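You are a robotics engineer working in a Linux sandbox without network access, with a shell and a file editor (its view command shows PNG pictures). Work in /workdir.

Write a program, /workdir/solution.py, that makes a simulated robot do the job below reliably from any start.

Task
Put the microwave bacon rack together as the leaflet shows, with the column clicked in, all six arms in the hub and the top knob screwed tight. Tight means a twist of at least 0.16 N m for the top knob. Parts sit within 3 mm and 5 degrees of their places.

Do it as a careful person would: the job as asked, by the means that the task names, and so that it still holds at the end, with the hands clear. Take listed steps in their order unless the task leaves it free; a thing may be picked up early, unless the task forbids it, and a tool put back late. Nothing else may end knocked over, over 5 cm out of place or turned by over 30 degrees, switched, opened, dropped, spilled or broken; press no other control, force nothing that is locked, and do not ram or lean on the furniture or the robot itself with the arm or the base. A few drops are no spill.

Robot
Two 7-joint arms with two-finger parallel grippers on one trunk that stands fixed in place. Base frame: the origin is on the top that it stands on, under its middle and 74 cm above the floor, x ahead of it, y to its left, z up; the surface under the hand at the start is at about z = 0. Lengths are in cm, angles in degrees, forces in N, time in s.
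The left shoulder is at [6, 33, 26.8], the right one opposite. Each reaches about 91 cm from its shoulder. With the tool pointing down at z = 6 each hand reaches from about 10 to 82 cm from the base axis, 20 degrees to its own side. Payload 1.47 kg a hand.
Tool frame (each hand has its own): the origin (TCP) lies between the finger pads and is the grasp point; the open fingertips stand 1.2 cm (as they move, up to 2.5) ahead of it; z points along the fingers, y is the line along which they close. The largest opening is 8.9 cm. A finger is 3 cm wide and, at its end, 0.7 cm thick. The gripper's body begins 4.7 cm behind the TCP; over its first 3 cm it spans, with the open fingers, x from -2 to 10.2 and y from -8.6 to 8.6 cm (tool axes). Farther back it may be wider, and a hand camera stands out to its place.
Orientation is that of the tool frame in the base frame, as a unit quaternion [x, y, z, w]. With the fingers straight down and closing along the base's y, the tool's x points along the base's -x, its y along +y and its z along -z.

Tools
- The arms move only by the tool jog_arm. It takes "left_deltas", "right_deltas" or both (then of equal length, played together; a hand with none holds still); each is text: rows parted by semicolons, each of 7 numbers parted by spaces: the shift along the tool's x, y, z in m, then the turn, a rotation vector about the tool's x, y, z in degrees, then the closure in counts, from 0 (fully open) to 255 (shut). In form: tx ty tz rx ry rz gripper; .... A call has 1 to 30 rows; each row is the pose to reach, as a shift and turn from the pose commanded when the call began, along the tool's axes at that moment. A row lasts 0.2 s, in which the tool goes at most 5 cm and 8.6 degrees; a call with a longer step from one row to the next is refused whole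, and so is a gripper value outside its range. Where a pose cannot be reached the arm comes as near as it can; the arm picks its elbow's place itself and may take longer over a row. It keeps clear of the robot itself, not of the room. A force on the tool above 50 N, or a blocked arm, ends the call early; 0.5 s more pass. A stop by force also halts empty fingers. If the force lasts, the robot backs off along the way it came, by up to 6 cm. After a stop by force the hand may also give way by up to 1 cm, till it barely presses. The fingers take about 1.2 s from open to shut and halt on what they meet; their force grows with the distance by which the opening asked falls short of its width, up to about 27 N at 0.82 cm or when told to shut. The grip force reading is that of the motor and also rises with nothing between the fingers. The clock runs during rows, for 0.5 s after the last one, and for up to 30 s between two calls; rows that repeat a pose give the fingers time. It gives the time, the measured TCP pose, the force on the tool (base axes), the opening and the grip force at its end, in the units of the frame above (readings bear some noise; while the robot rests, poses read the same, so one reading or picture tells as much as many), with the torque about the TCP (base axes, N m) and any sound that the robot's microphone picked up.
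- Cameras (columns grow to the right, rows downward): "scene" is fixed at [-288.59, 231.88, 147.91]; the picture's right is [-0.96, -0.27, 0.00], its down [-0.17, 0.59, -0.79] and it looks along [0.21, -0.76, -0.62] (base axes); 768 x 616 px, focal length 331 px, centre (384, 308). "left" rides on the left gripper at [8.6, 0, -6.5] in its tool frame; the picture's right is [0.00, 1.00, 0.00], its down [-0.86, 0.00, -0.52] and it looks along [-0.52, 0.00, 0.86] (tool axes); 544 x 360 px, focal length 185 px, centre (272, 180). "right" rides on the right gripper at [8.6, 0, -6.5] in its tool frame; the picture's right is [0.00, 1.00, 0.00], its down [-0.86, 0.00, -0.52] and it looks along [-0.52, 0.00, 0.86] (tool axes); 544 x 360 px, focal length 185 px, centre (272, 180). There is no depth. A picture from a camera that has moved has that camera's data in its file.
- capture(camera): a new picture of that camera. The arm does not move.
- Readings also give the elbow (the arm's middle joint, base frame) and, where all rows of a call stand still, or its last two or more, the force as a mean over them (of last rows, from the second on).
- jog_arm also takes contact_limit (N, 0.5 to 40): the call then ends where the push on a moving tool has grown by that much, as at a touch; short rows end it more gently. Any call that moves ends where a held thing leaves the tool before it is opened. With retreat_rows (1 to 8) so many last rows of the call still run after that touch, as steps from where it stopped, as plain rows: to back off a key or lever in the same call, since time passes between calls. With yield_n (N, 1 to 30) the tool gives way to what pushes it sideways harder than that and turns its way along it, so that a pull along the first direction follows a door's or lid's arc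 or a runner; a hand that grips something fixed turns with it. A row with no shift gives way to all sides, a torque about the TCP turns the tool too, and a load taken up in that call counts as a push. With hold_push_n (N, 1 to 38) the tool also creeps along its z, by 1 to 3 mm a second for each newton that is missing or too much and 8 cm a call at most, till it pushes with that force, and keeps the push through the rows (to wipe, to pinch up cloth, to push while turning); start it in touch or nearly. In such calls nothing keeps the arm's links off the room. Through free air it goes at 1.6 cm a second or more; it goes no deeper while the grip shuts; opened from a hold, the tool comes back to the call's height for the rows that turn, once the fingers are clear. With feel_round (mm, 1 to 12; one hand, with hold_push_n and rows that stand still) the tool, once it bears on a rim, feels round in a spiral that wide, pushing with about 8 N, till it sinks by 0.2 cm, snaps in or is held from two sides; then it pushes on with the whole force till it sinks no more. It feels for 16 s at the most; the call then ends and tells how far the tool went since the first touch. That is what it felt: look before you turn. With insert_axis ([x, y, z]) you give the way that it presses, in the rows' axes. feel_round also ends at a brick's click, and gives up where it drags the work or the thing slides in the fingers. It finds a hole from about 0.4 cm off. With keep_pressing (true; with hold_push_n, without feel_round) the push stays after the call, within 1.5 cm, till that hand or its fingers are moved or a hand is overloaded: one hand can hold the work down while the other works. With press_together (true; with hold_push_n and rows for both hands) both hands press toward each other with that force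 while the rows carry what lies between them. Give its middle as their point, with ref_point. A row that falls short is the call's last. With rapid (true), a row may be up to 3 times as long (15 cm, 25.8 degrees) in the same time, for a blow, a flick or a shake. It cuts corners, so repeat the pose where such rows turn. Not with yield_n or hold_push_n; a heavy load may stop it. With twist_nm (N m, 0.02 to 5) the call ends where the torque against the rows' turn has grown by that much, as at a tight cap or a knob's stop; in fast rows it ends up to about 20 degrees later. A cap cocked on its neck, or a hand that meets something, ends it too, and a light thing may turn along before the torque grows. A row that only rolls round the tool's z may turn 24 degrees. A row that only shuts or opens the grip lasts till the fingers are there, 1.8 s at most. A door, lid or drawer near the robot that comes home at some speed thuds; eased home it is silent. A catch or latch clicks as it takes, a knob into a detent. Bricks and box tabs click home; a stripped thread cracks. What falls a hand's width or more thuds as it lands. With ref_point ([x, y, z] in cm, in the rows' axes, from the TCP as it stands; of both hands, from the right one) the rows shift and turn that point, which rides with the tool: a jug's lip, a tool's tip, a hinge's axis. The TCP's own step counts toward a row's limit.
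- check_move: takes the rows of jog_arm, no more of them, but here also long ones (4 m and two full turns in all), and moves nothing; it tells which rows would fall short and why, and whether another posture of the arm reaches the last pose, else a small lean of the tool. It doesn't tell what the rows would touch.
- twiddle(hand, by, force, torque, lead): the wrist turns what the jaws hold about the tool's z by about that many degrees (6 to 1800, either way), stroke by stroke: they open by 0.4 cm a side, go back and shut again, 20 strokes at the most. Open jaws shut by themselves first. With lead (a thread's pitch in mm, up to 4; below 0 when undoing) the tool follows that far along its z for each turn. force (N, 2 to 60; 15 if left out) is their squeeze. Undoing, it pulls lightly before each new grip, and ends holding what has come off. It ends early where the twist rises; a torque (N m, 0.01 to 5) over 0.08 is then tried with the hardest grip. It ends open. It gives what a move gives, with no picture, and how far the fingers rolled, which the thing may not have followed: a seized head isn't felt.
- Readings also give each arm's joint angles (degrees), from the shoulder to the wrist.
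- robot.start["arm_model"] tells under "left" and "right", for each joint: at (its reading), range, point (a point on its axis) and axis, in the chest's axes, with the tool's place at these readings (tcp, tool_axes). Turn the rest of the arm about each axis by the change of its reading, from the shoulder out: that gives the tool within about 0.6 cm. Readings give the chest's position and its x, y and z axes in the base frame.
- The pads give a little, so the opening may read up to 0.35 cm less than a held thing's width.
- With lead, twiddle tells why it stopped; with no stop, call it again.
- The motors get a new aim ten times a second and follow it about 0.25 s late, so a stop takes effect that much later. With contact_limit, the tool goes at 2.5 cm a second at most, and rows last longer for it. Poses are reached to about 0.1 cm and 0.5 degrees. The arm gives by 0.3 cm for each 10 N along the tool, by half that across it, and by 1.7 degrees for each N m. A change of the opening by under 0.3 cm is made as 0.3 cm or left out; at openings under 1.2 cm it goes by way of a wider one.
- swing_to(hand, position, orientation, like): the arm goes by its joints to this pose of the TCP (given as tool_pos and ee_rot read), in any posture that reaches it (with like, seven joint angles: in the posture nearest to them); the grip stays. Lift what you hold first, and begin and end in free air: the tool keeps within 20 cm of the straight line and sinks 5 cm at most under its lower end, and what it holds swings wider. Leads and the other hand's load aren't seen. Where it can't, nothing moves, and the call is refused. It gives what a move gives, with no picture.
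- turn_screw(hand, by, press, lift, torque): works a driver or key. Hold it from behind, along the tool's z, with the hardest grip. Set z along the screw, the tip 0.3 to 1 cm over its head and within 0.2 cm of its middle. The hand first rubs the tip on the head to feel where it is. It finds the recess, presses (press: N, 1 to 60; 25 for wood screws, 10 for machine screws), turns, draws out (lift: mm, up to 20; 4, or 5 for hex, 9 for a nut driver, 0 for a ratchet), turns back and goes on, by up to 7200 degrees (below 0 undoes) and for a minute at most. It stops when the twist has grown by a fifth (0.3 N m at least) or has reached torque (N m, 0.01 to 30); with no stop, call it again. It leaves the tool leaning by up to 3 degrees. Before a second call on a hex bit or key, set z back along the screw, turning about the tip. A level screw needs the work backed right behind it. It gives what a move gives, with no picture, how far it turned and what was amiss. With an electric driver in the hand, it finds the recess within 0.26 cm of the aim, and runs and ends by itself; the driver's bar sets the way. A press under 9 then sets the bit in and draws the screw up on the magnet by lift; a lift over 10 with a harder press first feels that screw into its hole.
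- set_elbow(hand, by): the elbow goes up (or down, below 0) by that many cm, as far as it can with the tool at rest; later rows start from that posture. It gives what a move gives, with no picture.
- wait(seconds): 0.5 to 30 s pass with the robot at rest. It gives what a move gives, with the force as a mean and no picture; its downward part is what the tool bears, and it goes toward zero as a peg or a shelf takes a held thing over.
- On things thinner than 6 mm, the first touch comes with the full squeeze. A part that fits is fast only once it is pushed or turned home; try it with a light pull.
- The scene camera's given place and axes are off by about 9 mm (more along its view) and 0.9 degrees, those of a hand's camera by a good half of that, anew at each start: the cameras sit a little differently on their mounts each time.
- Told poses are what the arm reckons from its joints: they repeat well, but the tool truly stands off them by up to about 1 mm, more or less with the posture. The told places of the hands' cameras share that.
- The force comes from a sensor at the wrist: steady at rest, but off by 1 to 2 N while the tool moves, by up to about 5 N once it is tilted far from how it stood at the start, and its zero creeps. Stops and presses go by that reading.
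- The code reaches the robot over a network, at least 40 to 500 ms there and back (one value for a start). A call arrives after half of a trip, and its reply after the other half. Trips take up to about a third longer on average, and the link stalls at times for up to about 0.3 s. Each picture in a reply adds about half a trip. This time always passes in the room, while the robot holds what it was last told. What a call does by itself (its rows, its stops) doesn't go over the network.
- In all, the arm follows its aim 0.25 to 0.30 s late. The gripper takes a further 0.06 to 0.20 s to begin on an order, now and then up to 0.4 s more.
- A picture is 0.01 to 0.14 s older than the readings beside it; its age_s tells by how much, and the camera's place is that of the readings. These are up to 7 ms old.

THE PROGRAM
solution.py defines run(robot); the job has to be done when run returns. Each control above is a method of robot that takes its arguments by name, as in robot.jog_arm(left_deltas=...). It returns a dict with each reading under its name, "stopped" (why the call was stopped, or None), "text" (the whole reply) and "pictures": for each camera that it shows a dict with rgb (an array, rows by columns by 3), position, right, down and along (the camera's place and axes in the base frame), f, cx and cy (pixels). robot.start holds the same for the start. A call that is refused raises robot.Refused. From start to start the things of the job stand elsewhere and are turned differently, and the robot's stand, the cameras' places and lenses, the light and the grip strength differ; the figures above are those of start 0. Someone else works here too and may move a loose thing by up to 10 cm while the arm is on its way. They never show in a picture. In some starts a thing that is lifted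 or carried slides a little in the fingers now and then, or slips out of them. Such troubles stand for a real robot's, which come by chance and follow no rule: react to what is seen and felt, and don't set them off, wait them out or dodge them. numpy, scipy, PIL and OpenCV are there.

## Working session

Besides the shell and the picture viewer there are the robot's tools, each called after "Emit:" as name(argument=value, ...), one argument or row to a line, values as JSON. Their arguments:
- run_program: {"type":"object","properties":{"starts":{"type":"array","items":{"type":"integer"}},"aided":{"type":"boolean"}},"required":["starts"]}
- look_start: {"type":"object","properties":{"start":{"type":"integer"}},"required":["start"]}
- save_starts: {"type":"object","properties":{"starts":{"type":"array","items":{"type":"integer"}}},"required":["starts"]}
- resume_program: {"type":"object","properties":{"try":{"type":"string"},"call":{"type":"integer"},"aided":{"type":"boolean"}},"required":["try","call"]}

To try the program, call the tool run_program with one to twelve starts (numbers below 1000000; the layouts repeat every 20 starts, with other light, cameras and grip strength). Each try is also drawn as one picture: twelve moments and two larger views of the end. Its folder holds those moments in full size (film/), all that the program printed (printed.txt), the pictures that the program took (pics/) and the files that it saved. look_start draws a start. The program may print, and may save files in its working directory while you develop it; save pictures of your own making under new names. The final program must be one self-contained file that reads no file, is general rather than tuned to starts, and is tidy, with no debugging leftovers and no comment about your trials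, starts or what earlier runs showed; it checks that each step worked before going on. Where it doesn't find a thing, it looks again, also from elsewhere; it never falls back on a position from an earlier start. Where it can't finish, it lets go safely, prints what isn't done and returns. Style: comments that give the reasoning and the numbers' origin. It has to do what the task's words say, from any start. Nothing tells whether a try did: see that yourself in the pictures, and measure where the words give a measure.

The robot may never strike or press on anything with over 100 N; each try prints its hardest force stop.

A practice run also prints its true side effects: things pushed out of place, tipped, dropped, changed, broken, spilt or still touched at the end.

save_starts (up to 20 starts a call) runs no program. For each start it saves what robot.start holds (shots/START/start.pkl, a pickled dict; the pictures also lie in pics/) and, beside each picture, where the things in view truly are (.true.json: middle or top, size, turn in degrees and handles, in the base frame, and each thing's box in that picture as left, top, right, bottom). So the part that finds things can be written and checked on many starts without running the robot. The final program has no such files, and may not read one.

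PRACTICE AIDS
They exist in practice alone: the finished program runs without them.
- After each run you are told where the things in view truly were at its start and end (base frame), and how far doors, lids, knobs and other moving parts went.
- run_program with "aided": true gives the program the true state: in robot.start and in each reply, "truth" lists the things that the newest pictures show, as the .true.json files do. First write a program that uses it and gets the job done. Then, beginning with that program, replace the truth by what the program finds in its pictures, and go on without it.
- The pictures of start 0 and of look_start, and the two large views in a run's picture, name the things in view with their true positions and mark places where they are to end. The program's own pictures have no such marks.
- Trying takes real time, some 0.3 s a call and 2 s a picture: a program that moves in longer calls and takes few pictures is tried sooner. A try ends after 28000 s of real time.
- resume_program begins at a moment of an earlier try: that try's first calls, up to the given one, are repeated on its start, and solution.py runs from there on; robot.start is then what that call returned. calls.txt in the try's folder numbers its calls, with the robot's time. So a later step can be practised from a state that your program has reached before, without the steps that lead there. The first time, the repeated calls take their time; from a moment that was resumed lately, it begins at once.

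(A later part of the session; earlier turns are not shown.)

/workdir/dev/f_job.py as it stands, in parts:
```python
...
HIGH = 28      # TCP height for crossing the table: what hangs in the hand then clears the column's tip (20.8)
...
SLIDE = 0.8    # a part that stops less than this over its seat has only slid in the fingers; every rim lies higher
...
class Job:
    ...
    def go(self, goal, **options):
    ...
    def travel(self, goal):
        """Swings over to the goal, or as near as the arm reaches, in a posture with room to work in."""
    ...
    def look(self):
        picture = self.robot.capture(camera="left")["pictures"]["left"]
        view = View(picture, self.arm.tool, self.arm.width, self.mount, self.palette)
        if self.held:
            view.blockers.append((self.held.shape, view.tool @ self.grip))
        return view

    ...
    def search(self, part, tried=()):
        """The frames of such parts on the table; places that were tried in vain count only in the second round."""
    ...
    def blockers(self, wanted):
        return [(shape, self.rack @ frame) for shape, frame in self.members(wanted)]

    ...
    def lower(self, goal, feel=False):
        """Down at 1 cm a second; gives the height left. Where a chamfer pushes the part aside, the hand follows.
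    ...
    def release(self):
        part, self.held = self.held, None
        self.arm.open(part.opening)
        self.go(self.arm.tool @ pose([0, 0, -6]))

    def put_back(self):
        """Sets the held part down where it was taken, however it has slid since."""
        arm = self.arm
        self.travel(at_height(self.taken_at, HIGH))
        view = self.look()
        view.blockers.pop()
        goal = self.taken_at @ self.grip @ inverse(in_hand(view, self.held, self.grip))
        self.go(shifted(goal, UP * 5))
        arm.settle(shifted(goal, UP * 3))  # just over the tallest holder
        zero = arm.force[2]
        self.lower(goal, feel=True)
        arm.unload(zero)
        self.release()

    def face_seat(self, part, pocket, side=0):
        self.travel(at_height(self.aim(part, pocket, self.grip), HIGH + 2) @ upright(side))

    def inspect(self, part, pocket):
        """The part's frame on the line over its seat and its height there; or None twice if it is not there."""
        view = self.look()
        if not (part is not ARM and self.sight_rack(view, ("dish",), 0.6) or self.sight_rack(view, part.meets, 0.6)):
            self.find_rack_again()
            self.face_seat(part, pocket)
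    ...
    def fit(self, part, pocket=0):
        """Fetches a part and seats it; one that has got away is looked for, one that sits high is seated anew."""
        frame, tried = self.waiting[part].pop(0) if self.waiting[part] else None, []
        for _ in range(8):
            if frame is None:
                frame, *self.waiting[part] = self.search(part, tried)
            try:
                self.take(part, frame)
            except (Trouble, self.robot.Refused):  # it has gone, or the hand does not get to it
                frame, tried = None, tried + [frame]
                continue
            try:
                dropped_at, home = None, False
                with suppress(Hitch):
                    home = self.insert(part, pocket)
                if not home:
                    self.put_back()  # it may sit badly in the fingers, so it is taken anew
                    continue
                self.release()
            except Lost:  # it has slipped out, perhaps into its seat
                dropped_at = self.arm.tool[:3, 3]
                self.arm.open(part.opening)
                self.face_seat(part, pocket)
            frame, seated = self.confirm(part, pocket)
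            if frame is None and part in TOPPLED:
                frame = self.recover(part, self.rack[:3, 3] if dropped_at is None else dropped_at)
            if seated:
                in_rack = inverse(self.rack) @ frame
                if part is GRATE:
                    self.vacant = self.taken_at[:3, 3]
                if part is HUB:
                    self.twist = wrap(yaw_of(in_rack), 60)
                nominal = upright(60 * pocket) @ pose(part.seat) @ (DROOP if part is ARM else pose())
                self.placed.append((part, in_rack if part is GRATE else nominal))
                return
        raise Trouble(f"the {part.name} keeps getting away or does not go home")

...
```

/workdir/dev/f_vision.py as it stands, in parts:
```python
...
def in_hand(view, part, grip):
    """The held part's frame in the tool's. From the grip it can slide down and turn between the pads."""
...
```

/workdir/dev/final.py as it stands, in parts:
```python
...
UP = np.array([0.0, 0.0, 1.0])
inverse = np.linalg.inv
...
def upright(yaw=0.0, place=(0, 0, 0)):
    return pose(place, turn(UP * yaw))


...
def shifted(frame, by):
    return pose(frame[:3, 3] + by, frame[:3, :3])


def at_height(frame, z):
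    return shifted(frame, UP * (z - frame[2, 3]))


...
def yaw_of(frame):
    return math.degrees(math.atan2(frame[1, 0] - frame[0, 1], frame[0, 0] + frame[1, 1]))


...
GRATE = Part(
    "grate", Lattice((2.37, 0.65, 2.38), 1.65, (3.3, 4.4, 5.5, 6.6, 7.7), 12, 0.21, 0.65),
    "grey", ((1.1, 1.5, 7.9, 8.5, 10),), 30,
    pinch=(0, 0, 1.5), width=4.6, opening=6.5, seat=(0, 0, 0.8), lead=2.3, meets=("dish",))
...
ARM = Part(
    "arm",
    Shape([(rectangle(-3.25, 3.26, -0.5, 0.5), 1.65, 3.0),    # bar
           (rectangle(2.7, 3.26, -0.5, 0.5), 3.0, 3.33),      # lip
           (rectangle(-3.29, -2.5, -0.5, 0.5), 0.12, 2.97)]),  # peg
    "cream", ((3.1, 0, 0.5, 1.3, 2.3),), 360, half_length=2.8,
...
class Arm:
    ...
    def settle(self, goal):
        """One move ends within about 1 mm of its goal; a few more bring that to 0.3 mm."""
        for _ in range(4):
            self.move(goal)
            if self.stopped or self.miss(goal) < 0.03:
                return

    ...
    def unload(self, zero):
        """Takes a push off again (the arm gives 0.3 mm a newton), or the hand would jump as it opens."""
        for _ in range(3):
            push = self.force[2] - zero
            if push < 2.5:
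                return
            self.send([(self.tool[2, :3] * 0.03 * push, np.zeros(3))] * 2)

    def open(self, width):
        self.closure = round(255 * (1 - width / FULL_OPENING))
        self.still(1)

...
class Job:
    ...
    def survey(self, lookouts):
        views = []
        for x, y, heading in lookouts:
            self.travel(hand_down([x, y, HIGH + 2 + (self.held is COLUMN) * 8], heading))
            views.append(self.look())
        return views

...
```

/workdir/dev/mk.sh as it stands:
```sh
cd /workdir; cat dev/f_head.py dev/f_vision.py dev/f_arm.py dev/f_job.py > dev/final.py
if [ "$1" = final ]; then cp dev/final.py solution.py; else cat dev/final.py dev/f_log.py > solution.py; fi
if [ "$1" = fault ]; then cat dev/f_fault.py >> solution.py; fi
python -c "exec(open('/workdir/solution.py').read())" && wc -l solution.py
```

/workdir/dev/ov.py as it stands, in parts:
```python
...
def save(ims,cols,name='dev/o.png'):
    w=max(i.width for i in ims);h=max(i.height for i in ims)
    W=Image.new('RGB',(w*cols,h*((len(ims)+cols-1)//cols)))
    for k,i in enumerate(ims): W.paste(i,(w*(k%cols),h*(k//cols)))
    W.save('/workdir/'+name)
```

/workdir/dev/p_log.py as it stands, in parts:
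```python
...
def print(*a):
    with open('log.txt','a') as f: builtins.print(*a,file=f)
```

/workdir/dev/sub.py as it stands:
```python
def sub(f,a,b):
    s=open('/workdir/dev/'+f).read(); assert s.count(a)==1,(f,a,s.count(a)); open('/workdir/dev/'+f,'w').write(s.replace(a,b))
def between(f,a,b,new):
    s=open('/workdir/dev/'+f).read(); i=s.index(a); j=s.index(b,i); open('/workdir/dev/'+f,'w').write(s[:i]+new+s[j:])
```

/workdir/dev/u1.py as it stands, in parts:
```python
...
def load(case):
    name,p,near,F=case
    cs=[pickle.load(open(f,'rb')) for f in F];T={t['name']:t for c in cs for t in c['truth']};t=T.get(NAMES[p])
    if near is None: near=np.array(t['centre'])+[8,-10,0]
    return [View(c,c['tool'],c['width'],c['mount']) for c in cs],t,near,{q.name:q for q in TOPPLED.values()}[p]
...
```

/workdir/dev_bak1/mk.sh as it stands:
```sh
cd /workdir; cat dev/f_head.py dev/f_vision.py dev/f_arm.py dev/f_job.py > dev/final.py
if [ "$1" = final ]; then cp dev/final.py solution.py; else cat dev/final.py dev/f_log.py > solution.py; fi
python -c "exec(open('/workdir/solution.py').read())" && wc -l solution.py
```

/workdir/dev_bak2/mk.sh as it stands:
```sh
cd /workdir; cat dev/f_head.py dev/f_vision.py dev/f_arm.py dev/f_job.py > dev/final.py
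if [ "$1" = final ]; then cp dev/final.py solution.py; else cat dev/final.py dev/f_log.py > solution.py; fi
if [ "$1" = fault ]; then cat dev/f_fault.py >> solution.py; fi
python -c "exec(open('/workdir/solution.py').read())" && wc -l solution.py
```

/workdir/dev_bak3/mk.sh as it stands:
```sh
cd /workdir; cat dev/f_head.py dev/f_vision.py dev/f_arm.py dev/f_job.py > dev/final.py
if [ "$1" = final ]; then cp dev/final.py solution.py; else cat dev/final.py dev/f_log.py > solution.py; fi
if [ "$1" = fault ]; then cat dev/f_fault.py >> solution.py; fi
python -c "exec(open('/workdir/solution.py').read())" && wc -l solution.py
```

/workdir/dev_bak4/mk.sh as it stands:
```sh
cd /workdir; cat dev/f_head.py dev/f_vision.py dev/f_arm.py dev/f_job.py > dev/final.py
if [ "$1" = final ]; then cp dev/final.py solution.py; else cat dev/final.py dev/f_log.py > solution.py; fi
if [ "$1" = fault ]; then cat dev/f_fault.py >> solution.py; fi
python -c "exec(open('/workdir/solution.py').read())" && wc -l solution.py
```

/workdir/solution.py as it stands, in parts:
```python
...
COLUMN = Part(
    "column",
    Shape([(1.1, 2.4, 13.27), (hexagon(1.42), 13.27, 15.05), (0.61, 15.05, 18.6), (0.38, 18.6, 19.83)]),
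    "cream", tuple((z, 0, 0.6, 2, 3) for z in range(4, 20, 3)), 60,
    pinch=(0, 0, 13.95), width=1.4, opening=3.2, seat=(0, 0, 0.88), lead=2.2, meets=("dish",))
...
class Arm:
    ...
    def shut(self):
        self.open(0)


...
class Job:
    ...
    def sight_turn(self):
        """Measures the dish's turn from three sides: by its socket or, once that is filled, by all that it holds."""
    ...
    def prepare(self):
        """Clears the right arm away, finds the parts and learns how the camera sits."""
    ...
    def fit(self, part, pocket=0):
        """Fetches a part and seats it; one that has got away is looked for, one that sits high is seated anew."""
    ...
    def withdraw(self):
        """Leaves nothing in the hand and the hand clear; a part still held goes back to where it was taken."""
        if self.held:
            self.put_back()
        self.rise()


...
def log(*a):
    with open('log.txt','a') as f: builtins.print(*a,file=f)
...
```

```bash
cd /workdir && sed -n '/^def spot/,/^def in_hand/p' dev/f_vision.py; ls runs/055_start423/*.pkl | tail -9; python - <<'E'
import pickle,glob,numpy as np
from PIL import Image
ims=[]
for s in (423,426):
    fs=sorted(glob.glob(f'/workdir/runs/055_start{s}/*survey.pkl'))[-8:]
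    row=[]
    for k in (1,3):
        c=pickle.load(open(fs[k],'rb'));row.append(c['rgb'])
        print(s,[ (t['centre'],t['tilt'],t['yaw']) for t in c['truth'] if 'column' in t['name']],[ t for t in c['truth'] if 'leaflet' in t['name']])
    ims.append(np.hstack(row))
Image.fromarray(np.vstack(ims).astype(np.uint8)).save('/tmp/a.png')
E
```

```text
def spot(views, part, count, region=True):
    """The places on the table that best show the part's colour, with none of it around: (frame, score to 1)."""
    offsets = grid(about(12.5, CELL), about(12.5, CELL))
    yaws = np.arange(0, 180, 7.5) if part.half_length else [0]
    scores = np.zeros((len(yaws), *TABLE.shape[:2]))
    for z, *radii in part.bands:
        seen = coloured = 0
        for view in views:
            pixels = view.project(np.dstack([TABLE, np.full(TABLE.shape[:2], z)]))
            clear = sample(view.clear, pixels)
            seen, coloured = seen + clear, coloured + clear * sample(view.colours[part.colour], pixels)
        for score, yaw in zip(scores, yaws):
            along, beside = np.moveaxis(offsets @ turn(UP * yaw)[:2, :2], 2, 0)
            distance = np.hypot(np.maximum(np.abs(along) - part.half_length, 0), beside)
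            for sign, near, far in ((1, *radii[:2]), (-1, *radii[2:])):
                band = ((distance >= near) & (distance <= far)).astype(np.float32)
                band /= band.sum()
                unseen = 0.1 * (sign < 0)  # what is out of sight speaks against the place
                share = (cv2.filter2D(coloured, -1, band) + unseen) / (cv2.filter2D(seen, -1, band) + 0.1)
                score += sign * share / len(part.bands)
    best, spots = np.where(region, scores.max(0), -1), []
    for _ in range(count):
        row, column = np.unravel_index(best.argmax(), best.shape)
        yaw = yaws[scores[:, row, column].argmax()]
        spots.append((upright(yaw, [*TABLE[row, column], part.rest]), best[row, column]))
        best[np.linalg.norm(TABLE - TABLE[row, column], axis=2) < 3] = -1
    return spots


def scan(views, shape, frames, shifts):
    """Of all frames with all shifts, the one whose outline lies on the most edges."""
    shifts = np.reshape(shifts, (-1, 3))
    scores = np.zeros((len(frames), len(shifts)))
    for score, frame in zip(scores, frames):
        count = 20
        for view in views:
            points, _, normals = view.edges(shape, frame)
            if len(points):
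                every = 1 + len(points) * len(shifts) // 500000
                points, (x, y) = points[::every], normals[::every].T
                xx, xy, yy = np.moveaxis(sample(view.slopes, view.project(points + shifts[:, None], frame)), 2, 0)
                across = xx * x * x + 2 * xy * x * y + yy * y * y
                edge = np.sqrt(np.abs(across)) - np.sqrt(np.abs(xx + yy - across))
                score += (edge / (np.abs(edge) + 8)).sum(1)  # levels off, so that glare can't outvote an outline
                count += len(points)
        score /= count
    frame, shift = np.unravel_index(scores.argmax(), scores.shape)
    return frames[frame] @ pose(shifts[shift])


def adjust(sights, spread, start=None, reaches=(2, 1.5, 1.2, 1.2)):
    """Robust least squares: the values for which sights(values), each (view, shape, frame), fit the edges.

    The spread tells how far from zero each value may plausibly be (0: it is fixed). Also gives,
    for each sight, its fit: the share of its outline that lies on a clear edge.
    """
    spread = np.array(spread, float)
    free = np.flatnonzero(spread)
    values = np.zeros(len(spread)) if start is None else np.array(start, float)
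    for reach in reaches:
        matches = [view.match(shape, frame, reach) for view, shape, frame in sights(values)]
        weight = np.concatenate([match[3] for match in matches])

        def misses(guess):
            return np.concatenate([((view.project(points, frame) - pixels) * normals).sum(1) for
                                   (view, _, frame), (points, pixels, normals, _) in zip(sights(guess), matches)])
        miss = misses(values)
        slopes = np.array([misses(values + 0.01 * np.eye(len(values))[k]) - miss for k in free]).T / 0.01
        step = np.zeros(len(free))
        for _ in range(5):
            trust = weight / (1 + ((miss + slopes @ step) / (0.35 * reach)) ** 2)
            step = -np.linalg.solve(slopes.T * trust @ slopes + np.diag(spread[free] ** -2),
                                    slopes.T * trust @ miss + values[free] / spread[free] ** 2)
        values[free] += step
    ends = np.cumsum([len(match[0]) for match in matches])
    agree = np.split(weight * (np.abs(miss + slopes @ step) < 0.7), ends[:-1])
    return values, [points.sum() / max(len(points), 20) for points in agree]


def refine(views, shape, frame, spread, pivot=(0, 0, 0), start=None):
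    change, fits = adjust(lambda values: [(view, shape, frame @ nudge(values, pivot)) for view in views], spread, start)
    return frame @ nudge(change, pivot), max(fits)


def measure(views, shape, guess, span, yaws=(0,)):
    """The frame and fit of a thing that stands within the span of the guess, turned by one of the yaws."""
    if span > 0.8:
        guess, span = scan(views, shape, [guess], grid(about(span, 0.15), about(span, 0.15), [0])), 0.3
    frame = scan(views, shape, turned(guess, yaws), grid(about(span, 0.1), about(span, 0.1), [0]))
    return refine(views, shape, frame, (0.3, 0.3, 0, 0, 0, 3 * (len(yaws) > 1)))


def all_yaws(part):
    """The turns to try for a part; an arm's direction is already known from its colour."""
    return about(8, 1) if part is ARM else about(part.period / 2, 1)


def facing(views, guess):
    """An arm seen from above is alike at both ends; the right way round its outline also takes in the peg."""
    ways = [measure(views, ARM.shape, frame, 0.7, about(6, 3)) for frame in turned(guess, (0, 180))]
    return max(ways, key=lambda way: sum(view.paint(ARM, way[0]) @ [1, -0.5] for view in views))


def ground(views, part, frame):
    """The shares of bare wood and of tray on a ring round a part's foot."""
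    ring = np.c_[polygon(part.bands[0][3] + part.half_length, 24), np.zeros(24)][None]
    seen, wood, green = (sum(sample(view.clear * view.colours.get(name, 1), view.project(ring, frame)).sum()
                             for view in views) for name in (None, "wood", "tray"))
    return wood / (seen + 1), green / (seen + 1)


def find(views, part, count=1):
    """The frames of up to so many such parts, the surest first."""
    found = []
    for frame, score in spot(views, part, count + 3):
        wood, green = ground(views, part, frame)
        if score > 0.3 and (green > 0.2 or part.colour != "cream"):  # column and arms stand only in the trays' holders
            frame = at_height(frame, 0) if wood > 0.1 + 3 * green else frame
            yaws = all_yaws(part)[::3]
            frame, fit = facing(views, frame) if part is ARM else measure(views, part.shape, frame, 0.8, yaws)
            found.append((score * fit, frame))
    frames, room = [], (3 + 2 * part.half_length, 3)
    for merit, frame in sorted(found, key=lambda entry: -entry[0]):
        if merit > 0.25 and all((np.abs((inverse(other) @ frame)[:2, 3]) > room).any() for other in frames):
            frames.append(frame)
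    return frames[:count]


def agreement(views, shape, frame):
    """The fit over all views together. A thing that is there has 0.55 or more; a look-alike, seldom over 0.5."""
    good = count = 0
    for view in views:
        points, pixels, _, weight = view.match(shape, frame, 1.2)
        good += weight @ (np.linalg.norm(view.project(points, frame) - pixels, axis=1) < 0.7)
        count += len(points)
    return good / (count + 100)


def fallen_guesses(views, part, region):
    """How a dropped part may lie in a region of the table: (where its middle is, its tilt, the turns to try)."""
    long = part.colour == "cream"
    for frame, _ in spot(views, part, 2, region):
        for tilt in (0, 5, 10) if long else range(0, 181, 15):  # the column leans in its holder by up to 10 degrees
            lowest = part.shape.lowest(pose(rotation=turn([0, tilt, 0])) @ inverse(pose(part.pinch)))
            yield at_height(frame, TRAY - lowest), tilt, about(180, 15)
    for z in (1.5, 3, 4.5, 7) if long else ():  # lying, it may rest on the rims of dish, tray and holder
        (frame, _), = spot(views, replace(part, bands=((z, 0, 0.8, 2, 3),), half_length=5), 1, region)
        for tilt in range(60, 121, 6):
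            yield at_height(frame, z), tilt, about(4, 2)


def find_fallen(views, part, near):
    """The frame of a dropped part in whatever attitude, or None. It is likely in the near region, but may roll."""
    long, middle = part.colour == "cream", np.array(part.pinch)
    best, most = None, 0.47
    for place, tilt, yaws in (*fallen_guesses(views, part, near), *fallen_guesses(views, part, ~near)):
        body = pose(rotation=turn([0, tilt, 0])) @ pose(-middle)
        shifts = grid(about(1, 0.25), about(1, 0.25), about(0.6 * long, 0.3))
        frame = scan(views, Group([(part.shape, body)]), turned(place, yaws), shifts) @ body
        for span in (7, 1):
            if long:  # the shaft fits anywhere along itself and either way round
                frame, _ = refine(views, part.shape, frame, (1, 1, 0, 5, 5, 0), middle)
                ways = [frame, frame @ nudge([0, 0, 0, 0, 180, 0], middle)]
                frame = scan(views, part.shape, ways, grid([0], [0], about(span, 0.1)))
            frame = scan(views, part.shape, turned(frame, all_yaws(part)[::5]), [0, 0, 0])
            frame, _ = refine(views, part.shape, frame, (1, 1, 1, 10, 10, 0), middle)
        fit = agreement(views, part.shape, frame)
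        if fit > most and part.shape.lowest(frame) > -0.4:
            best, most = frame, fit
    return best


def in_hand(view, part, grip):
runs/055_start423/037_survey.pkl
runs/055_start423/038_survey.pkl
runs/055_start423/039_survey.pkl
runs/055_start423/040_survey.pkl
runs/055_start423/041_survey.pkl
runs/055_start423/042_survey.pkl
runs/055_start423/043_survey.pkl
runs/055_start423/044_survey.pkl
runs/055_start423/045_survey.pkl
423 [([42.9, 38.4, 7.8], 58, -92.0)] [{'name': 'bacon rack leaflet', 'centre': [54.9, 23.5, 13.3], 'size': [42.0, 19.3, 26.5], 'yaw': -87.0, 'tilt': 0, 'foot_top_z': [0.0, 26.5]}]
423 [([42.9, 38.4, 7.8], 58, -92.0)] [{'name': 'bacon rack leaflet', 'centre': [54.9, 23.5, 13.3], 'size': [42.0, 19.3, 26.5], 'yaw': -87.0, 'tilt': 0, 'foot_top_z': [0.0, 26.5]}]
426 [([49.2, 41.0, 7.4], 61, -92.0)] [{'name': 'bacon rack leaflet', 'centre': [60.9, 30.4, 13.3], 'size': [42.0, 19.3, 26.5], 'yaw': -91.0, 'tilt': 0, 'foot_top_z': [0.0, 26.5]}]
426 [([49.2, 41.0, 7.4], 61, -92.0)] [{'name': 'bacon rack leaflet', 'centre': [60.9, 30.4, 13.3], 'size': [42.0, 19.3, 26.5], 'yaw': -91.0, 'tilt': 0, 'foot_top_z': [0.0, 26.5]}]
```

View /tmp/a.png

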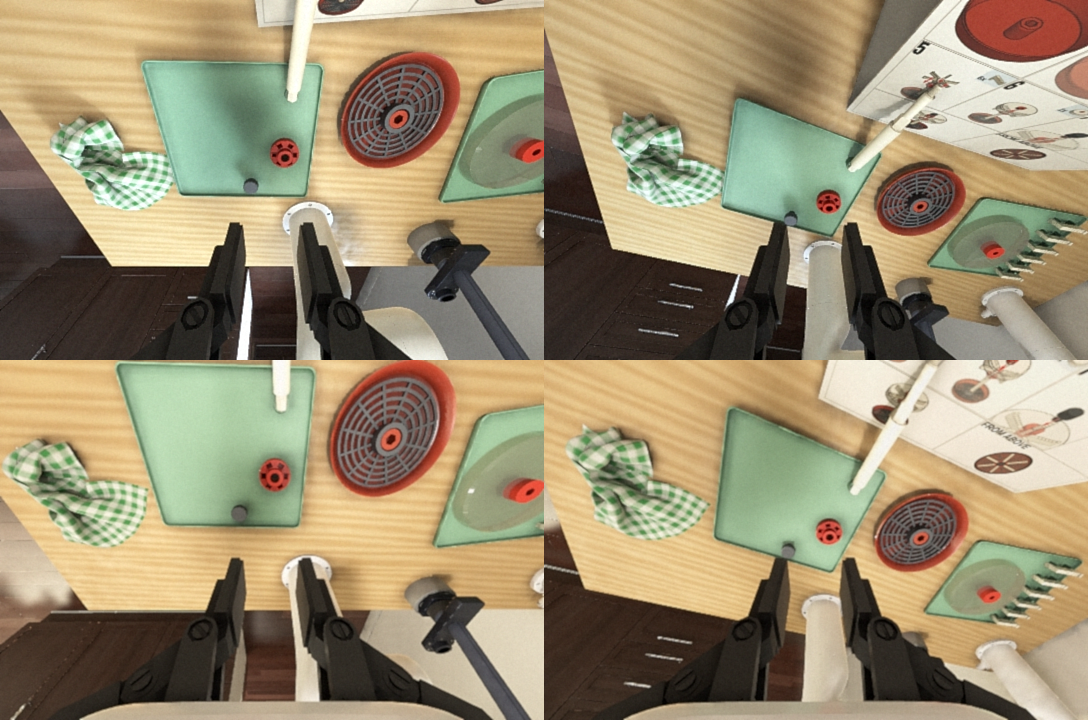

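```bash
cd /workdir && python - <<'E'
exec(open('dev/sub.py').read())
between('f_job.py','    def put_back(self):','    def face_seat','''    def put_back(self):
        """Sets the held part down where it was taken, however it has slid since; gives its frame."""
        arm, frame = self.arm, self.taken_at @ self.grip
        for attempt in range(3):
            # Let go on its holder's rim, it would topple. Unlike an arm, the column also stands on the bare tray.
            if attempt == 2 and self.held is not ARM:
                frame = upright(yaw_of(frame), self.vacant)
            self.travel(at_height(frame @ inverse(self.grip), HIGH))
            view = self.look()
            view.blockers.pop()
            goal = frame @ inverse(in_hand(view, self.held, self.grip))
            self.go(shifted(goal, UP * 5))
            arm.settle(shifted(goal, UP * 3))  # just over the tallest holder
            zero = arm.force[2]
            left = self.lower(goal, feel=True)
            arm.unload(zero)
            if left < SLIDE:
                break
        self.release()
        return frame

''')
sub('f_job.py','''                    self.put_back()  # it may sit badly''','''                    frame = self.put_back()  # it may sit badly''')
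sub('f_job.py','''                if part is GRATE:
                    self.vacant = self.taken_at[:3, 3]
''','')
sub('f_job.py','''                frame, *self.waiting[part] = self.search(part, tried)
            try:
''','''                frame, *self.waiting[part] = self.search(part, tried)
            if part is GRATE and self.vacant is None:
                self.vacant = frame[:3, 3]
            try:
''')
E
sed -n '/def fit/,/keeps getting/p' dev/f_job.py; sed -n '/def approach/,/keep its place/p' dev/f_job.py | head -5; grep -n "column and arms stand only" dev/f_vision.py
```

```text
    def fit(self, part, pocket=0):
        """Fetches a part and seats it; one that has got away is looked for, one that sits high is seated anew."""
        frame, tried = self.waiting[part].pop(0) if self.waiting[part] else None, []
        for _ in range(8):
            if frame is None:
                frame, *self.waiting[part] = self.search(part, tried)
            if part is GRATE and self.vacant is None:
                self.vacant = frame[:3, 3]
            try:
                self.take(part, frame)
            except (Trouble, self.robot.Refused):  # it has gone, or the hand does not get to it
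                frame, tried = None, tried + [frame]
                continue
            try:
                dropped_at, home = None, False
                with suppress(Hitch):
                    home = self.insert(part, pocket)
                if not home:
                    frame = self.put_back()  # it may sit badly in the fingers, so it is taken anew
                    continue
                self.release()
            except Lost:  # it has slipped out, perhaps into its seat
                dropped_at = self.arm.tool[:3, 3]
                self.arm.open(part.opening)
                self.face_seat(part, pocket)
            frame, seated = self.confirm(part, pocket)
            if frame is None and part in TOPPLED:
                frame = self.recover(part, self.rack[:3, 3] if dropped_at is None else dropped_at)
            if seated:
                in_rack = inverse(self.rack) @ frame
                if part is HUB:
                    self.twist = wrap(yaw_of(in_rack), 60)
                nominal = upright(60 * pocket) @ pose(part.seat) @ (DROOP if part is ARM else pose())
                self.placed.append((part, in_rack if part is GRATE else nominal))
                return
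        raise Trouble(f"the {part.name} keeps getting away or does not go home")
    def approach(self, part, frame):
        """Closes in on a part, looking again at each stage; gives its frame and the last picture."""
        high = True
        for _ in range(6):
            goal = self.grasp(part, frame)
235:        if score > 0.3 and (green > 0.2 or part.colour != "cream"):  # column and arms stand only in the trays' holders
```

```bash
cd /workdir && cat > dev/f_hang.py <<'E'


_old=Job.line_up;_n=[0]
def _line_up(self,part,pocket):
    arm=self.arm
    if part is COLUMN and _n[0]<4:
        rng=np.random.default_rng(int(abs(self.robot.start['pictures']['left']['rgb'].astype(float).sum()))%100000+_n[0])
        s=rng.uniform(*((1.4,2.2),(2.2,5.0),(5.0,6.2))[(1,2,1,2)[_n[0]]]);_n[0]+=1
        arm.open(2.2);arm.settle(shifted(arm.tool,UP*s));arm.shut();log('HANG %.2f w%.2f'%(s,arm.width));print('hang %.1f w%.2f'%(s,arm.width),end='; ')
        if _n[0]==2: self.taken_at=shifted(self.taken_at,[0.7*np.cos(s*50),0.7*np.sin(s*50),0]);log('OFFSET')
    return _old(self,part,pocket)
Job.line_up=_line_up
def run(robot):
    job=Job(robot)
    try: job.prepare();job.fit(GRATE);job.sight_turn();job.fit(COLUMN);job.withdraw();print('done')
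    except Trouble as e: print('FAILED',e)
E
sh dev/mk.sh; cat dev/f_hang.py >> solution.py
```

```text
1534 solution.py
```

Emit:
run_program(
  starts=[423,426,431,434,439],
  aided=true,
)

```text
start 423: the program ran to its end; ended at 530 s after 310 calls; force stops 0; side effects: none; picture: runs/056_start423/film.png
truly, at the start (base frame, cm): drip dish middle [31.5, 20.4, 1.5], turned -82.0 degrees; round grate middle [30.5, 53.4, 1.6], turned -91.0 degrees; rack hub middle [24.7, 39.5, 2.2], turned -91.0 degrees; rack arm middle [38.2, -17.7, 2.1], turned -82.0 degrees; rack arm middle [34.2, -18.3, 2.1], turned -82.0 degrees; rack arm middle [30.3, -18.9, 2.1], turned -82.0 degrees; rack arm middle [26.3, -19.5, 2.1], turned -82.0 degrees; splatter shield middle [26.2, -5.0, 2.5], turned -82.0 degrees; rack column middle [35.2, 38.7, 10.4], turned -91.0 degrees; bacon rack leaflet middle [54.9, 23.5, 13.3], turned -87.0 degrees; second bacon rack tray middle [26.9, -9.6, 1.0], turned -82.0 degrees
truly, at the end (base frame, cm): drip dish middle [31.5, 20.4, 1.5], turned -82.0 degrees; round grate middle [31.3, 20.4, 2.0], turned -172.0 degrees; rack hub middle [24.8, 39.5, 2.2], turned -91.0 degrees; rack arm middle [38.2, -17.7, 2.1], turned -82.0 degrees; rack arm middle [34.2, -18.3, 2.1], turned -82.0 degrees; rack arm middle [30.3, -18.9, 2.1], turned -82.0 degrees; rack arm middle [26.3, -19.5, 2.1], turned -82.0 degrees; rack arm middle [22.4, -20.1, 2.1], turned -82.0 degrees; rack arm middle [18.4, -20.7, 2.1], turned -82.0 degrees; splatter shield middle [26.2, -5.0, 2.5], turned -82.0 degrees; rack column middle [56.2, 77.3, 1.1], turned 55.0 degrees; top knob middle [17.6, 46.4, 1.9], turned -91.0 degrees; second bacon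 rack tray middle [26.9, -9.6, 1.0], turned -82.0 degrees
hang 4.8 w1.20; hang 5.8 w0.76; hang 3.5 w1.20; hang 5.2 w0.76; FAILED no column is to be seen standing on the table

start 426: the program ran to its end; ended at 356 s after 256 calls; force stops 0; side effects: none; picture: runs/056_start426/film.png
truly, at the start (base frame, cm): drip dish middle [36.6, 22.9, 1.5], turned 170.0 degrees; round grate middle [36.6, 55.3, 1.6], turned -91.0 degrees; rack hub middle [30.8, 41.4, 2.1], turned -91.0 degrees; rack arm middle [40.6, -16.1, 2.1], turned -82.0 degrees; rack arm middle [36.7, -16.7, 2.1], turned -82.0 degrees; rack arm middle [32.7, -17.2, 2.1], turned -82.0 degrees; rack arm middle [28.7, -17.8, 2.1], turned -82.0 degrees; rack arm middle [24.8, -18.4, 2.1], turned -82.0 degrees; rack arm middle [20.8, -19.0, 2.1], turned -82.0 degrees; splatter shield middle [28.6, -3.4, 2.5], turned -82.0 degrees; rack column middle [41.3, 40.5, 10.4], turned -91.0 degrees; bacon rack leaflet middle [60.9, 30.4, 13.3], turned -91.0 degrees; second bacon rack tray middle [29.3, -7.9, 1.0], turned -82.0 degrees; first bacon rack tray middle [32.9, 50.1, 1.3], turned -91.0 degrees
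truly, at the end (base frame, cm): drip dish middle [36.6, 22.8, 1.5], turned 170.0 degrees; round grate middle [36.6, 22.9, 2.0], turned -161.0 degrees; rack hub middle [30.8, 41.4, 2.1], turned -91.0 degrees; splatter shield middle [28.6, -3.4, 2.5], turned -82.0 degrees; rack column middle [36.6, 22.8, 10.8], turned 170.0 degrees; bacon rack leaflet middle [60.9, 30.4, 13.3], turned -91.0 degrees; first bacon rack tray middle [32.9, 50.1, 1.3], turned -91.0 degrees; second bacon rack tray middle [29.3, -7.9, 1.0], turned -82.0 degrees
hang 4.9 w1.20; hang 5.1 w0.75; hang 3.1 w1.20; hang 5.6 w0.75; done

start 431: the program ran to its end; ended at 382 s after 241 calls; force stops 0; side effects: none; picture: runs/056_start431/film.png
truly, at the start (base frame, cm): drip dish middle [23.6, 18.5, 1.5], turned -104.0 degrees; round grate middle [31.3, 53.3, 1.6], turned -90.0 degrees; rack hub middle [25.6, 39.3, 2.2], turned -90.0 degrees; rack arm middle [37.0, -23.9, 2.1], turned -92.0 degrees; rack arm middle [33.0, -23.8, 2.1], turned -92.0 degrees; rack arm middle [29.0, -23.6, 2.1], turned -92.0 degrees; rack arm middle [25.0, -23.5, 2.1], turned -92.0 degrees; rack arm middle [21.0, -23.4, 2.1], turned -92.0 degrees; splatter shield middle [27.5, -9.3, 2.5], turned -92.0 degrees; rack column middle [36.1, 38.6, 10.4], turned -90.0 degrees; second bacon rack tray middle [27.4, -13.9, 1.0], turned -92.0 degrees; bacon rack leaflet middle [54.5, 23.8, 13.3], turned -89.0 degrees
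truly, at the end (base frame, cm): drip dish middle [23.6, 18.5, 1.5], turned -104.0 degrees; round grate middle [23.5, 18.5, 2.0], turned -164.0 degrees; rack hub middle [25.7, 39.3, 2.2], turned -90.0 degrees; rack arm middle [17.0, -23.2, 2.1], turned -92.0 degrees; splatter shield middle [27.5, -9.3, 2.5], turned -92.0 degrees; rack column middle [23.6, 18.5, 10.8], turned -164.0 degrees; top knob middle [18.5, 46.2, 1.8], turned -90.0 degrees; bacon rack leaflet middle [54.5, 23.8, 13.3], turned -89.0 degrees; first bacon rack tray middle [27.6, 48.1, 1.3], turned -90.0 degrees; second bacon rack tray middle [27.4, -13.9, 1.0], turned -92.0 degrees
hang 4.3 w1.19; hang 5.5 w0.76; hang 2.2 w1.19; hang 5.7 w0.76; done

start 434: the program ran to its end; ended at 351 s after 255 calls; force stops 0; side effects: none; picture: runs/056_start434/film.png
truly, at the start (base frame, cm): drip dish middle [29.6, 19.3, 1.5], turned 159.0 degrees; round grate middle [35.8, 53.3, 1.6], turned -88.0 degrees; rack hub middle [30.7, 39.1, 2.2], turned -88.0 degrees; rack arm middle [44.2, -21.6, 2.1], turned -88.0 degrees; rack arm middle [40.2, -21.8, 2.1], turned -88.0 degrees; rack arm middle [36.2, -21.9, 2.1], turned -88.0 degrees; rack arm middle [32.2, -22.1, 2.1], turned -88.0 degrees; rack arm middle [28.2, -22.3, 2.1], turned -88.0 degrees; rack arm middle [24.2, -22.4, 2.1], turned -88.0 degrees; splatter shield middle [33.6, -7.7, 2.5], turned -88.0 degrees; rack column middle [41.2, 38.7, 10.4], turned -88.0 degrees; top knob middle [23.3, 45.7, 1.8], turned -88.0 degrees; second bacon rack tray middle [33.8, -12.3, 1.0], turned -88.0 degrees; bacon rack leaflet middle [58.7, 26.3, 13.3], turned -85.0 degrees
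truly, at the end (base frame, cm): drip dish middle [29.6, 19.3, 1.5], turned 159.0 degrees; round grate middle [29.7, 19.3, 2.0], turned -141.0 degrees; rack hub middle [30.7, 39.1, 2.2], turned -88.0 degrees; splatter shield middle [33.6, -7.7, 2.5], turned -88.0 degrees; rack column middle [29.6, 19.3, 10.8], turned -141.0 degrees; top knob middle [23.3, 45.7, 1.8], turned -88.0 degrees; bacon rack leaflet middle [58.7, 26.3, 13.3], turned -85.0 degrees; first bacon rack tray middle [32.4, 48.0, 1.3], turned -88.0 degrees; second bacon rack tray middle [33.8, -12.3, 1.0], turned -88.0 degrees
hang 2.4 w1.21; hang 5.3 w0.74; hang 3.1 w1.21; hang 6.2 w0.74; done

start 439: the program ran to its end; ended at 369 s after 246 calls; force stops 0; side effects: none; picture: runs/056_start439/film.png
truly, at the start (base frame, cm): drip dish middle [22.4, 18.1, 1.5], turned 79.0 degrees; round grate middle [31.8, 52.4, 1.6], turned -94.0 degrees; rack hub middle [25.3, 38.8, 2.2], turned -94.0 degrees; rack arm middle [36.5, -19.7, 2.1], turned -91.0 degrees; rack arm middle [32.5, -19.7, 2.1], turned -91.0 degrees; rack arm middle [28.5, -19.6, 2.1], turned -91.0 degrees; rack arm middle [24.5, -19.6, 2.1], turned -91.0 degrees; rack arm middle [20.5, -19.5, 2.1], turned -91.0 degrees; splatter shield middle [26.6, -5.3, 2.5], turned -91.0 degrees; rack column middle [35.7, 37.3, 10.4], turned -94.0 degrees; bacon rack leaflet middle [54.7, 19.2, 13.3], turned -91.0 degrees; second bacon rack tray middle [26.6, -9.9, 1.0], turned -91.0 degrees; first bacon rack tray middle [27.9, 47.4, 1.3], turned -94.0 degrees
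truly, at the end (base frame, cm): drip dish middle [22.4, 18.1, 1.5], turned 79.0 degrees; round grate middle [22.4, 18.1, 2.0], turned 170.0 degrees; rack hub middle [25.3, 38.8, 2.2], turned -94.0 degrees; splatter shield middle [26.6, -5.3, 2.5], turned -91.0 degrees; rack column middle [22.4, 18.1, 10.8], turned 138.0 degrees; top knob middle [18.6, 46.1, 1.8], turned -94.0 degrees; bacon rack leaflet middle [54.7, 19.2, 13.3], turned -91.0 degrees; second bacon rack tray middle [26.6, -9.9, 1.0], turned -91.0 degrees; first bacon rack tray middle [27.9, 47.4, 1.3], turned -94.0 degrees
hang 2.6 w1.20; hang 5.2 w0.76; hang 3.5 w1.20; hang 5.1 w0.76; done
```

```bash
cd /workdir && sed -n '/HANG 5.8/,$p' runs/056_start423/log.txt | grep -v "^ *pic\|    press\|   press (6" | cut -c1-180 | head -70; echo; for s in 426 431 434 439; do grep -E "HANG|OFFSET|feel': True|^ take \(col|!" runs/056_start$s/log.txt | cut -c1-130 | grep -v "Hitch"; done
```

```text
 take (column <41.27 40.44 0.45 y28.6 t0.0>)  -> None <41.25 40.47 16.31 y177.6 t0.1> F[-0.3  0.1  0.1] T-0.01 w1.40 
HANG 4.87 w1.20
  lower (<41.26 40.47 21.13 y177.6 t0.5>) {'feel': True} -> -0.02 <41.29 40.44 21.11 y177.3 t0.8> F[-0.3  0.4  0.7] T0.00 w1.20 ST
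 take (column <41.31 40.47 0.45 y27.6 t0.0>)  -> None <41.30 40.47 16.32 y176.2 t0.3> F[-0.1 -0.1  0.4] T-0.01 w1.40 
HANG 5.14 w0.75
OFFSET
  lower (<41.95 40.17 21.30 y176.2 t0.5>) {'feel': True} -> 2.38 <42.20 40.13 23.68 y175.9 t0.6> F[-0.3 -0.2  5.2] T-0.01 w0.75 
  lower (<41.93 40.17 21.26 y176.2 t0.1>) {'feel': True} -> 2.41 <41.93 39.89 23.67 y176.0 t0.3> F[-0.5 -0.1  5.5] T-0.01 w0.75 
  lower (<36.76 55.30 21.27 y176.2 t0.2>) {'feel': True} -> 0.31 <36.83 55.34 21.58 y176.0 t0.3> F[-0.4 -0.2  5.2] T0.00 w0.75 
 take (column <36.69 55.31 0.45 y26.2 t0.0>)  -> None <36.45 55.24 16.31 y-131.0 t0.2> F[-0.1 -0.1  0.2] T0.00 w1.40 
HANG 3.06 w1.20
  lower (<36.43 55.27 19.35 y-131.0 t0.0>) {'feel': True} -> 0.02 <36.45 55.33 19.37 y-131.0 t0.3> F[-0.3  0.6  0.7] T0.01 w1.20 S
 take (column <36.38 55.19 0.45 y19.0 t0.0>)  -> None <36.42 55.23 16.27 y-129.2 t0.1> F[-0.4  0.6 -0.1] T0.01 w1.40 
HANG 5.57 w0.75
  lower (<36.39 55.27 21.90 y-129.2 t0.3>) {'feel': True} -> -0.04 <36.40 55.23 21.86 y-129.2 t0.5> F[-0.1  0.4  0.6] T0.01 w0.75 
 take (column <36.38 55.23 0.45 y20.8 t0.0>)  -> None <36.47 55.16 16.20 y-128.7 t0.1> F[ 0.   0.6 -0.1] T0.00 w1.40 
 take (column <36.03 38.54 0.45 y29.4 t0.0>)  -> None <36.07 38.56 16.30 y-178.9 t0.2> F[0.2 0.  0.3] T0.00 w1.40 
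HANG 4.30 w1.19
  lower (<36.08 38.57 20.55 y-178.9 t0.5>) {'feel': True} -> 0.08 <36.12 38.57 20.63 y-178.9 t1.1> F[ 0.1 -0.2  0.8] T0.00 w1.19 S
 take (column <36.12 38.57 0.45 y31.1 t0.0>)  -> None <35.94 38.49 16.32 y179.1 t0.0> F[ 0.2 -0.2  0.2] T0.01 w1.40 
HANG 5.50 w0.76
OFFSET
  lower (<36.18 37.81 21.74 y179.1 t0.3>) {'feel': True} -> 2.08 <36.49 37.95 23.82 y179.0 t0.3> F[-0.1 -0.5  5.6] T0.00 w0.76 
  lower (<36.14 37.79 21.38 y179.1 t0.5>) {'feel': True} -> 2.31 <36.12 37.61 23.69 y179.3 t0.7> F[ 0.  -0.2  5.7] T0.01 w0.73 
  lower (<31.09 53.29 21.37 y179.1 t0.3>) {'feel': True} -> 0.27 <31.15 53.34 21.64 y178.7 t0.3> F[0.2 0.  1.3] T0.00 w0.73 STOP
 take (column <31.21 53.31 0.45 y29.1 t0.0>)  -> None <30.84 53.23 16.30 y-112.3 t0.3> F[ 0.7 -0.2  0.2] T0.00 w1.43 
HANG 2.24 w1.19
  lower (<30.84 53.24 18.51 y-112.3 t0.3>) {'feel': True} -> 0.02 <30.88 53.35 18.53 y-112.3 t0.6> F[ 0.1 -0.3  0.7] T0.01 w1.19 S
 take (column <30.84 53.26 0.45 y37.7 t0.0>)  -> None <30.94 53.27 16.32 y-112.2 t0.1> F[ 0.6 -0.3  0.6] T0.00 w1.40 
HANG 5.74 w0.76
  lower (<30.94 53.29 22.00 y-112.2 t0.3>) {'feel': True} -> 0.02 <30.98 53.36 22.02 y-112.2 t0.1> F[-0.1 -0.6  0.9] T0.00 w0.76 S
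 take (column <30.93 53.29 0.45 y37.8 t0.0>)  -> None <30.82 53.21 16.33 y-116.2 t0.6> F[ 0.1 -0.4  0.2] T0.00 w1.40 
 take (column <41.14 38.67 0.45 y28.2 t0.0>)  -> None <41.16 38.55 16.28 y179.8 t0.3> F[0.  0.1 0. ] T0.00 w1.40 
HANG 2.40 w1.21
  lower (<41.15 38.57 18.53 y179.8 t0.5>) {'feel': True} -> 0.05 <41.15 38.58 18.58 y-180.0 t0.5> F[0.4 0.6 0.5] T0.01 w1.21 STOP
 take (column <41.17 38.61 0.45 y29.8 t0.0>)  -> None <41.13 38.65 16.31 y-179.1 t0.5> F[0.  0.  0.1] T0.00 w1.40 
HANG 5.28 w0.74
OFFSET
  lower (<41.82 38.86 21.54 y-179.1 t0.2>) {'feel': True} -> 2.10 <42.09 38.95 23.64 y-179.1 t0.3> F[-0.2 -0.1  4.7] T-0.01 w0.74 
  lower (<41.79 38.84 21.49 y-179.1 t0.7>) {'feel': True} -> 2.14 <41.80 38.54 23.63 y-179.2 t1.2> F[-0.5  0.3  6.5] T-0.01 w0.74 
  lower (<35.85 53.21 21.55 y-179.1 t1.1>) {'feel': True} -> -0.01 <35.84 53.29 21.54 y-178.8 t1.4> F[-0.3  0.   0.1] T-0.01 w0.74
 take (column <35.82 53.29 0.45 y30.9 t0.0>)  -> None <35.78 53.40 16.26 y-171.1 t0.2> F[-0.3  0.3  0.1] T-0.01 w1.40 
HANG 3.07 w1.21
  lower (<35.79 53.38 19.33 y-171.1 t0.5>) {'feel': True} -> 0.10 <35.88 53.41 19.43 y-171.2 t0.4> F[-0.7 -0.1  0.7] T-0.01 w1.21 
 take (column <35.83 53.42 0.45 y38.9 t0.0>)  -> None <35.87 53.41 16.35 y-115.8 t0.3> F[ 0.   0.1 -0.1] T0.00 w1.40 
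HANG 6.19 w0.74
  lower (<35.85 53.43 22.63 y-115.8 t0.5>) {'feel': True} -> -0.11 <35.83 53.46 22.52 y-115.8 t0.5> F[-0.2  0.1  0.7] T0.00 w0.74 
 take (column <35.80 53.31 0.45 y34.2 t0.0>)  -> None <35.59 53.35 16.21 y-174.8 t0.3> F[-0.3  0.1  0. ] T0.00 w1.40 
 take (column <35.70 37.31 0.45 y25.7 t0.0>)  -> None <35.70 37.31 16.28 y173.1 t0.2> F[-0.2 -0.1  0.1] T0.00 w1.44 
HANG 2.56 w1.20
  lower (<35.70 37.33 18.79 y173.1 t0.4>) {'feel': True} -> 0.06 <35.77 37.30 18.85 y173.1 t0.5> F[ 0.3 -0.6  1. ] T0.00 w1.20 STO
 take (column <35.80 37.32 0.45 y23.1 t0.0>)  -> None <35.75 37.27 16.23 y172.9 t0.3> F[-0.1 -0.2  0.2] T0.00 w1.44 
HANG 5.15 w0.76
OFFSET
  lower (<36.47 37.20 21.60 y172.9 t0.9>) {'feel': True} -> 2.12 <36.54 36.96 23.72 y172.8 t0.8> F[-0.3 -0.2  6.9] T-0.01 w0.76 
  lower (<36.50 37.17 21.64 y172.9 t1.2>) {'feel': True} -> 2.08 <36.52 36.94 23.72 y173.0 t1.0> F[-0.3 -0.1  7. ] T0.00 w0.72 
  lower (<31.85 52.38 21.67 y172.9 t0.8>) {'feel': True} -> 0.01 <31.87 52.49 21.68 y172.9 t0.4> F[ 0.3 -0.1  0.7] T0.00 w0.72 STO
 take (column <31.78 52.37 0.45 y22.9 t0.0>)  -> None <31.77 52.38 16.26 y-172.7 t0.1> F[-0.1 -0.3 -0.2] T0.00 w1.40 
HANG 3.53 w1.20
  lower (<31.75 52.38 20.85 y-172.7 t0.7>) {'feel': True} -> 0.03 <31.85 52.47 20.88 y-172.7 t0.8> F[ 0.1 -0.5  1.1] T0.00 w1.20 S
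 take (column <31.79 52.40 0.45 y37.3 t0.0>)  -> None <31.72 52.31 16.32 y-119.9 t0.1> F[ 0.1 -0.6  0. ] T0.00 w1.40 
HANG 5.14 w0.76
  lower (<31.67 52.34 21.59 y-119.9 t0.5>) {'feel': True} -> 0.07 <31.73 52.39 21.66 y-119.9 t0.4> F[-0.1 -0.6  0.1] T0.00 w0.76 S
 take (column <31.75 52.40 0.45 y30.1 t0.0>)  -> None <31.80 52.29 16.31 y-121.0 t0.5> F[ 0.3 -0.6 -0.1] T-0.01 w1.40 
```

```bash
cd /workdir && sed -n '/>fit (column/,$p' runs/056_start423/log.txt | grep -v "^ *pic\|    press\|   press (6" | cut -c1-180 | tail -n +9 | head -75
```

```text
  in_hand (column <-0.00 -0.07 15.85 y150.0 t0.2>)  -> <0.13 -0.08 20.51 y150.0 t0.3> 
   TEXT the left tool went since the first touch: [0.19, -0.13, -0.16]
   press (8 5) {'feel_round': 3} -> None <35.50 38.55 22.95 y170.5 t0.5> F[-0.2  0.4  6.1] T0.01 w1.20 
   lower (<35.21 38.68 20.96 y171.7 t0.3>)  -> 1.98 <35.40 38.45 22.94 y171.4 t0.5> F[0.1 0.5 5. ] T0.00 w1.20 
  lower (<35.21 38.68 20.96 y171.7 t0.3>) {'feel': True} -> 1.98 <35.40 38.45 22.94 y171.4 t0.5> F[0.1 0.5 5. ] T0.00 w1.20 
  in_hand (column <-0.00 -0.07 15.85 y150.0 t0.2>)  -> <-0.10 -0.19 20.38 y150.0 t0.6> 
   TEXT the left tool went since the first touch: [0.27, 0.0, -0.18]
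   press (8 5) {'feel_round': 3} -> None <35.57 38.65 22.76 y171.4 t0.6> F[0.  0.6 8.4] T0.01 w1.16 
   lower (<35.19 38.69 20.83 y171.7 t0.6>)  -> 1.93 <35.51 38.67 22.76 y171.9 t0.3> F[-0.6  0.8  5.3] T0.00 w1.16 
  lower (<35.19 38.69 20.83 y171.7 t0.6>) {'feel': True} -> 1.93 <35.51 38.67 22.76 y171.9 t0.3> F[-0.6  0.8  5.3] T0.00 w1.16 
  in_hand (column <-0.00 -0.07 15.85 y150.0 t0.2>)  -> <-0.23 0.02 19.81 y150.0 t0.8> 
  lower (<30.41 53.39 20.26 y171.7 t0.8>) {'feel': True} -> 0.43 <30.47 53.46 20.69 y171.9 t1.0> F[-0.6  0.2  5.5] T0.00 w1.16 
 put_back ()  -> <30.46 53.45 0.45 y21.7 t0.0> <30.33 53.40 26.73 y171.9 t1.0> F[-0.4  0.3 -0.2] T-0.01 w3.16 
  measure <29.95 53.51 0.45 y10.0 t0.0> moved 0.51 -11.7 fit 0.64
  measure <29.92 53.56 0.45 y13.8 t0.0> moved 0.06 3.8 fit 0.73
  square_up ()  -> None <29.93 53.55 16.29 y-136.3 t0.3> F[-0.7  0.2 -0.4] T0.01 w1.40 
  measure <29.87 53.59 0.45 y13.7 t0.0> moved 0.06 -0.0 fit 0.56
 take (column <30.46 53.45 0.45 y21.7 t0.0>)  -> None <29.93 53.55 16.29 y-136.3 t0.3> F[-0.7  0.2 -0.4] T0.01 w1.40 
HANG 5.78 w0.76
OFFSET
 !line_up Hitch('the column has slid off its hexagon')
  in_hand (column <-0.05 -0.15 15.84 y-150.0 t0.3>)  -> <-0.22 -0.06 21.76 y-150.0 t0.5> 
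  lower (<30.62 53.67 22.22 y-136.3 t0.5>) {'feel': True} -> -0.21 <30.63 53.65 22.01 y-136.3 t0.9> F[-0.2  0.8  0.3] T0.00 w0.76 STOP
 put_back ()  -> <30.56 53.72 0.45 y13.7 t0.0> <30.52 53.55 27.99 y-136.3 t0.9> F[-0.2  0.7 -0.4] T0.00 w3.23 
  measure <30.68 53.97 0.45 y15.4 t0.0> moved 0.28 1.7 fit 0.72
  measure <30.67 53.90 0.45 y18.7 t0.0> moved 0.08 3.3 fit 0.69
  square_up ()  -> None <30.66 53.93 16.30 y-131.2 t0.3> F[-0.6  0.6 -0.3] T0.01 w1.40 
  measure <30.39 53.73 0.45 y18.8 t0.0> moved 0.32 0.0 fit 0.67
 take (column <30.56 53.72 0.45 y13.7 t0.0>)  -> None <30.66 53.93 16.30 y-131.2 t0.3> F[-0.6  0.6 -0.3] T0.01 w1.40 
HANG 3.49 w1.20
 !line_up Hitch('the column has slid off its hexagon')
  in_hand (column <-0.28 -0.01 15.85 y-150.0 t0.3>)  -> <-0.45 0.07 21.61 y-150.0 t0.4> 
  lower (<30.61 53.95 22.06 y-131.2 t0.4>) {'feel': True} -> -0.77 <30.63 53.95 21.29 y-131.2 t0.5> F[ 0.1  0.9 -0.4] T0.01 w1.20 
 put_back ()  -> <30.39 53.73 0.45 y18.8 t0.0> <30.62 53.92 27.31 y-131.2 t0.5> F[-0.4  0.7 -0.5] T0.00 w3.16 
  measure <30.66 54.05 0.45 y22.9 t0.0> moved 0.42 4.1 fit 0.50
  measure <30.60 54.04 0.45 y16.7 t0.0> moved 0.07 -6.2 fit 0.66
  square_up ()  -> None <30.56 54.07 16.28 y-133.3 t0.4> F[-0.5  0.6 -0.1] T0.00 w1.40 
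  measure <30.56 54.18 0.45 y16.7 t0.0> moved 0.15 -0.0 fit 0.57
 take (column <30.39 53.73 0.45 y18.8 t0.0>)  -> None <30.56 54.07 16.28 y-133.3 t0.4> F[-0.5  0.6 -0.1] T0.00 w1.40 
HANG 5.24 w0.76
   TEXT stopped in row 3 (left hand): the held thing left the tool; the commanded pose is now the measured one
 !line_up Lost('the column has left the fingers')
  measure <31.47 20.39 0.00 y-21.2 t0.0> moved 0.07 -0.0 fit 0.91
 inspect (column 0)  -> (None None) twist 0.0
  measure <31.50 20.36 0.00 y-21.2 t0.0> moved 0.04 -0.0 fit 0.98
 inspect (column 0)  -> (None None) twist 0.0
  measure <31.49 20.44 0.00 y-21.2 t0.0> moved 0.08 -0.0 fit 0.93
 inspect (column 0)  -> (None None) twist 0.0
 >recover (column [30.48 54.09 27.88])
  find_fallen (() column ..)  -> None 
 >search (column ())
  find (() column 1)  -> () 
  find (() column 1)  -> () 
  find (() column 1)  -> () 
  find (() column 1)  -> () 
  >recover (column [31.49 20.44  0.  ])
   find_fallen (() column ..)  -> None 
 !search Trouble('no column is to be seen standing on the table')
!fit Trouble('no column is to be seen standing on the table')
```

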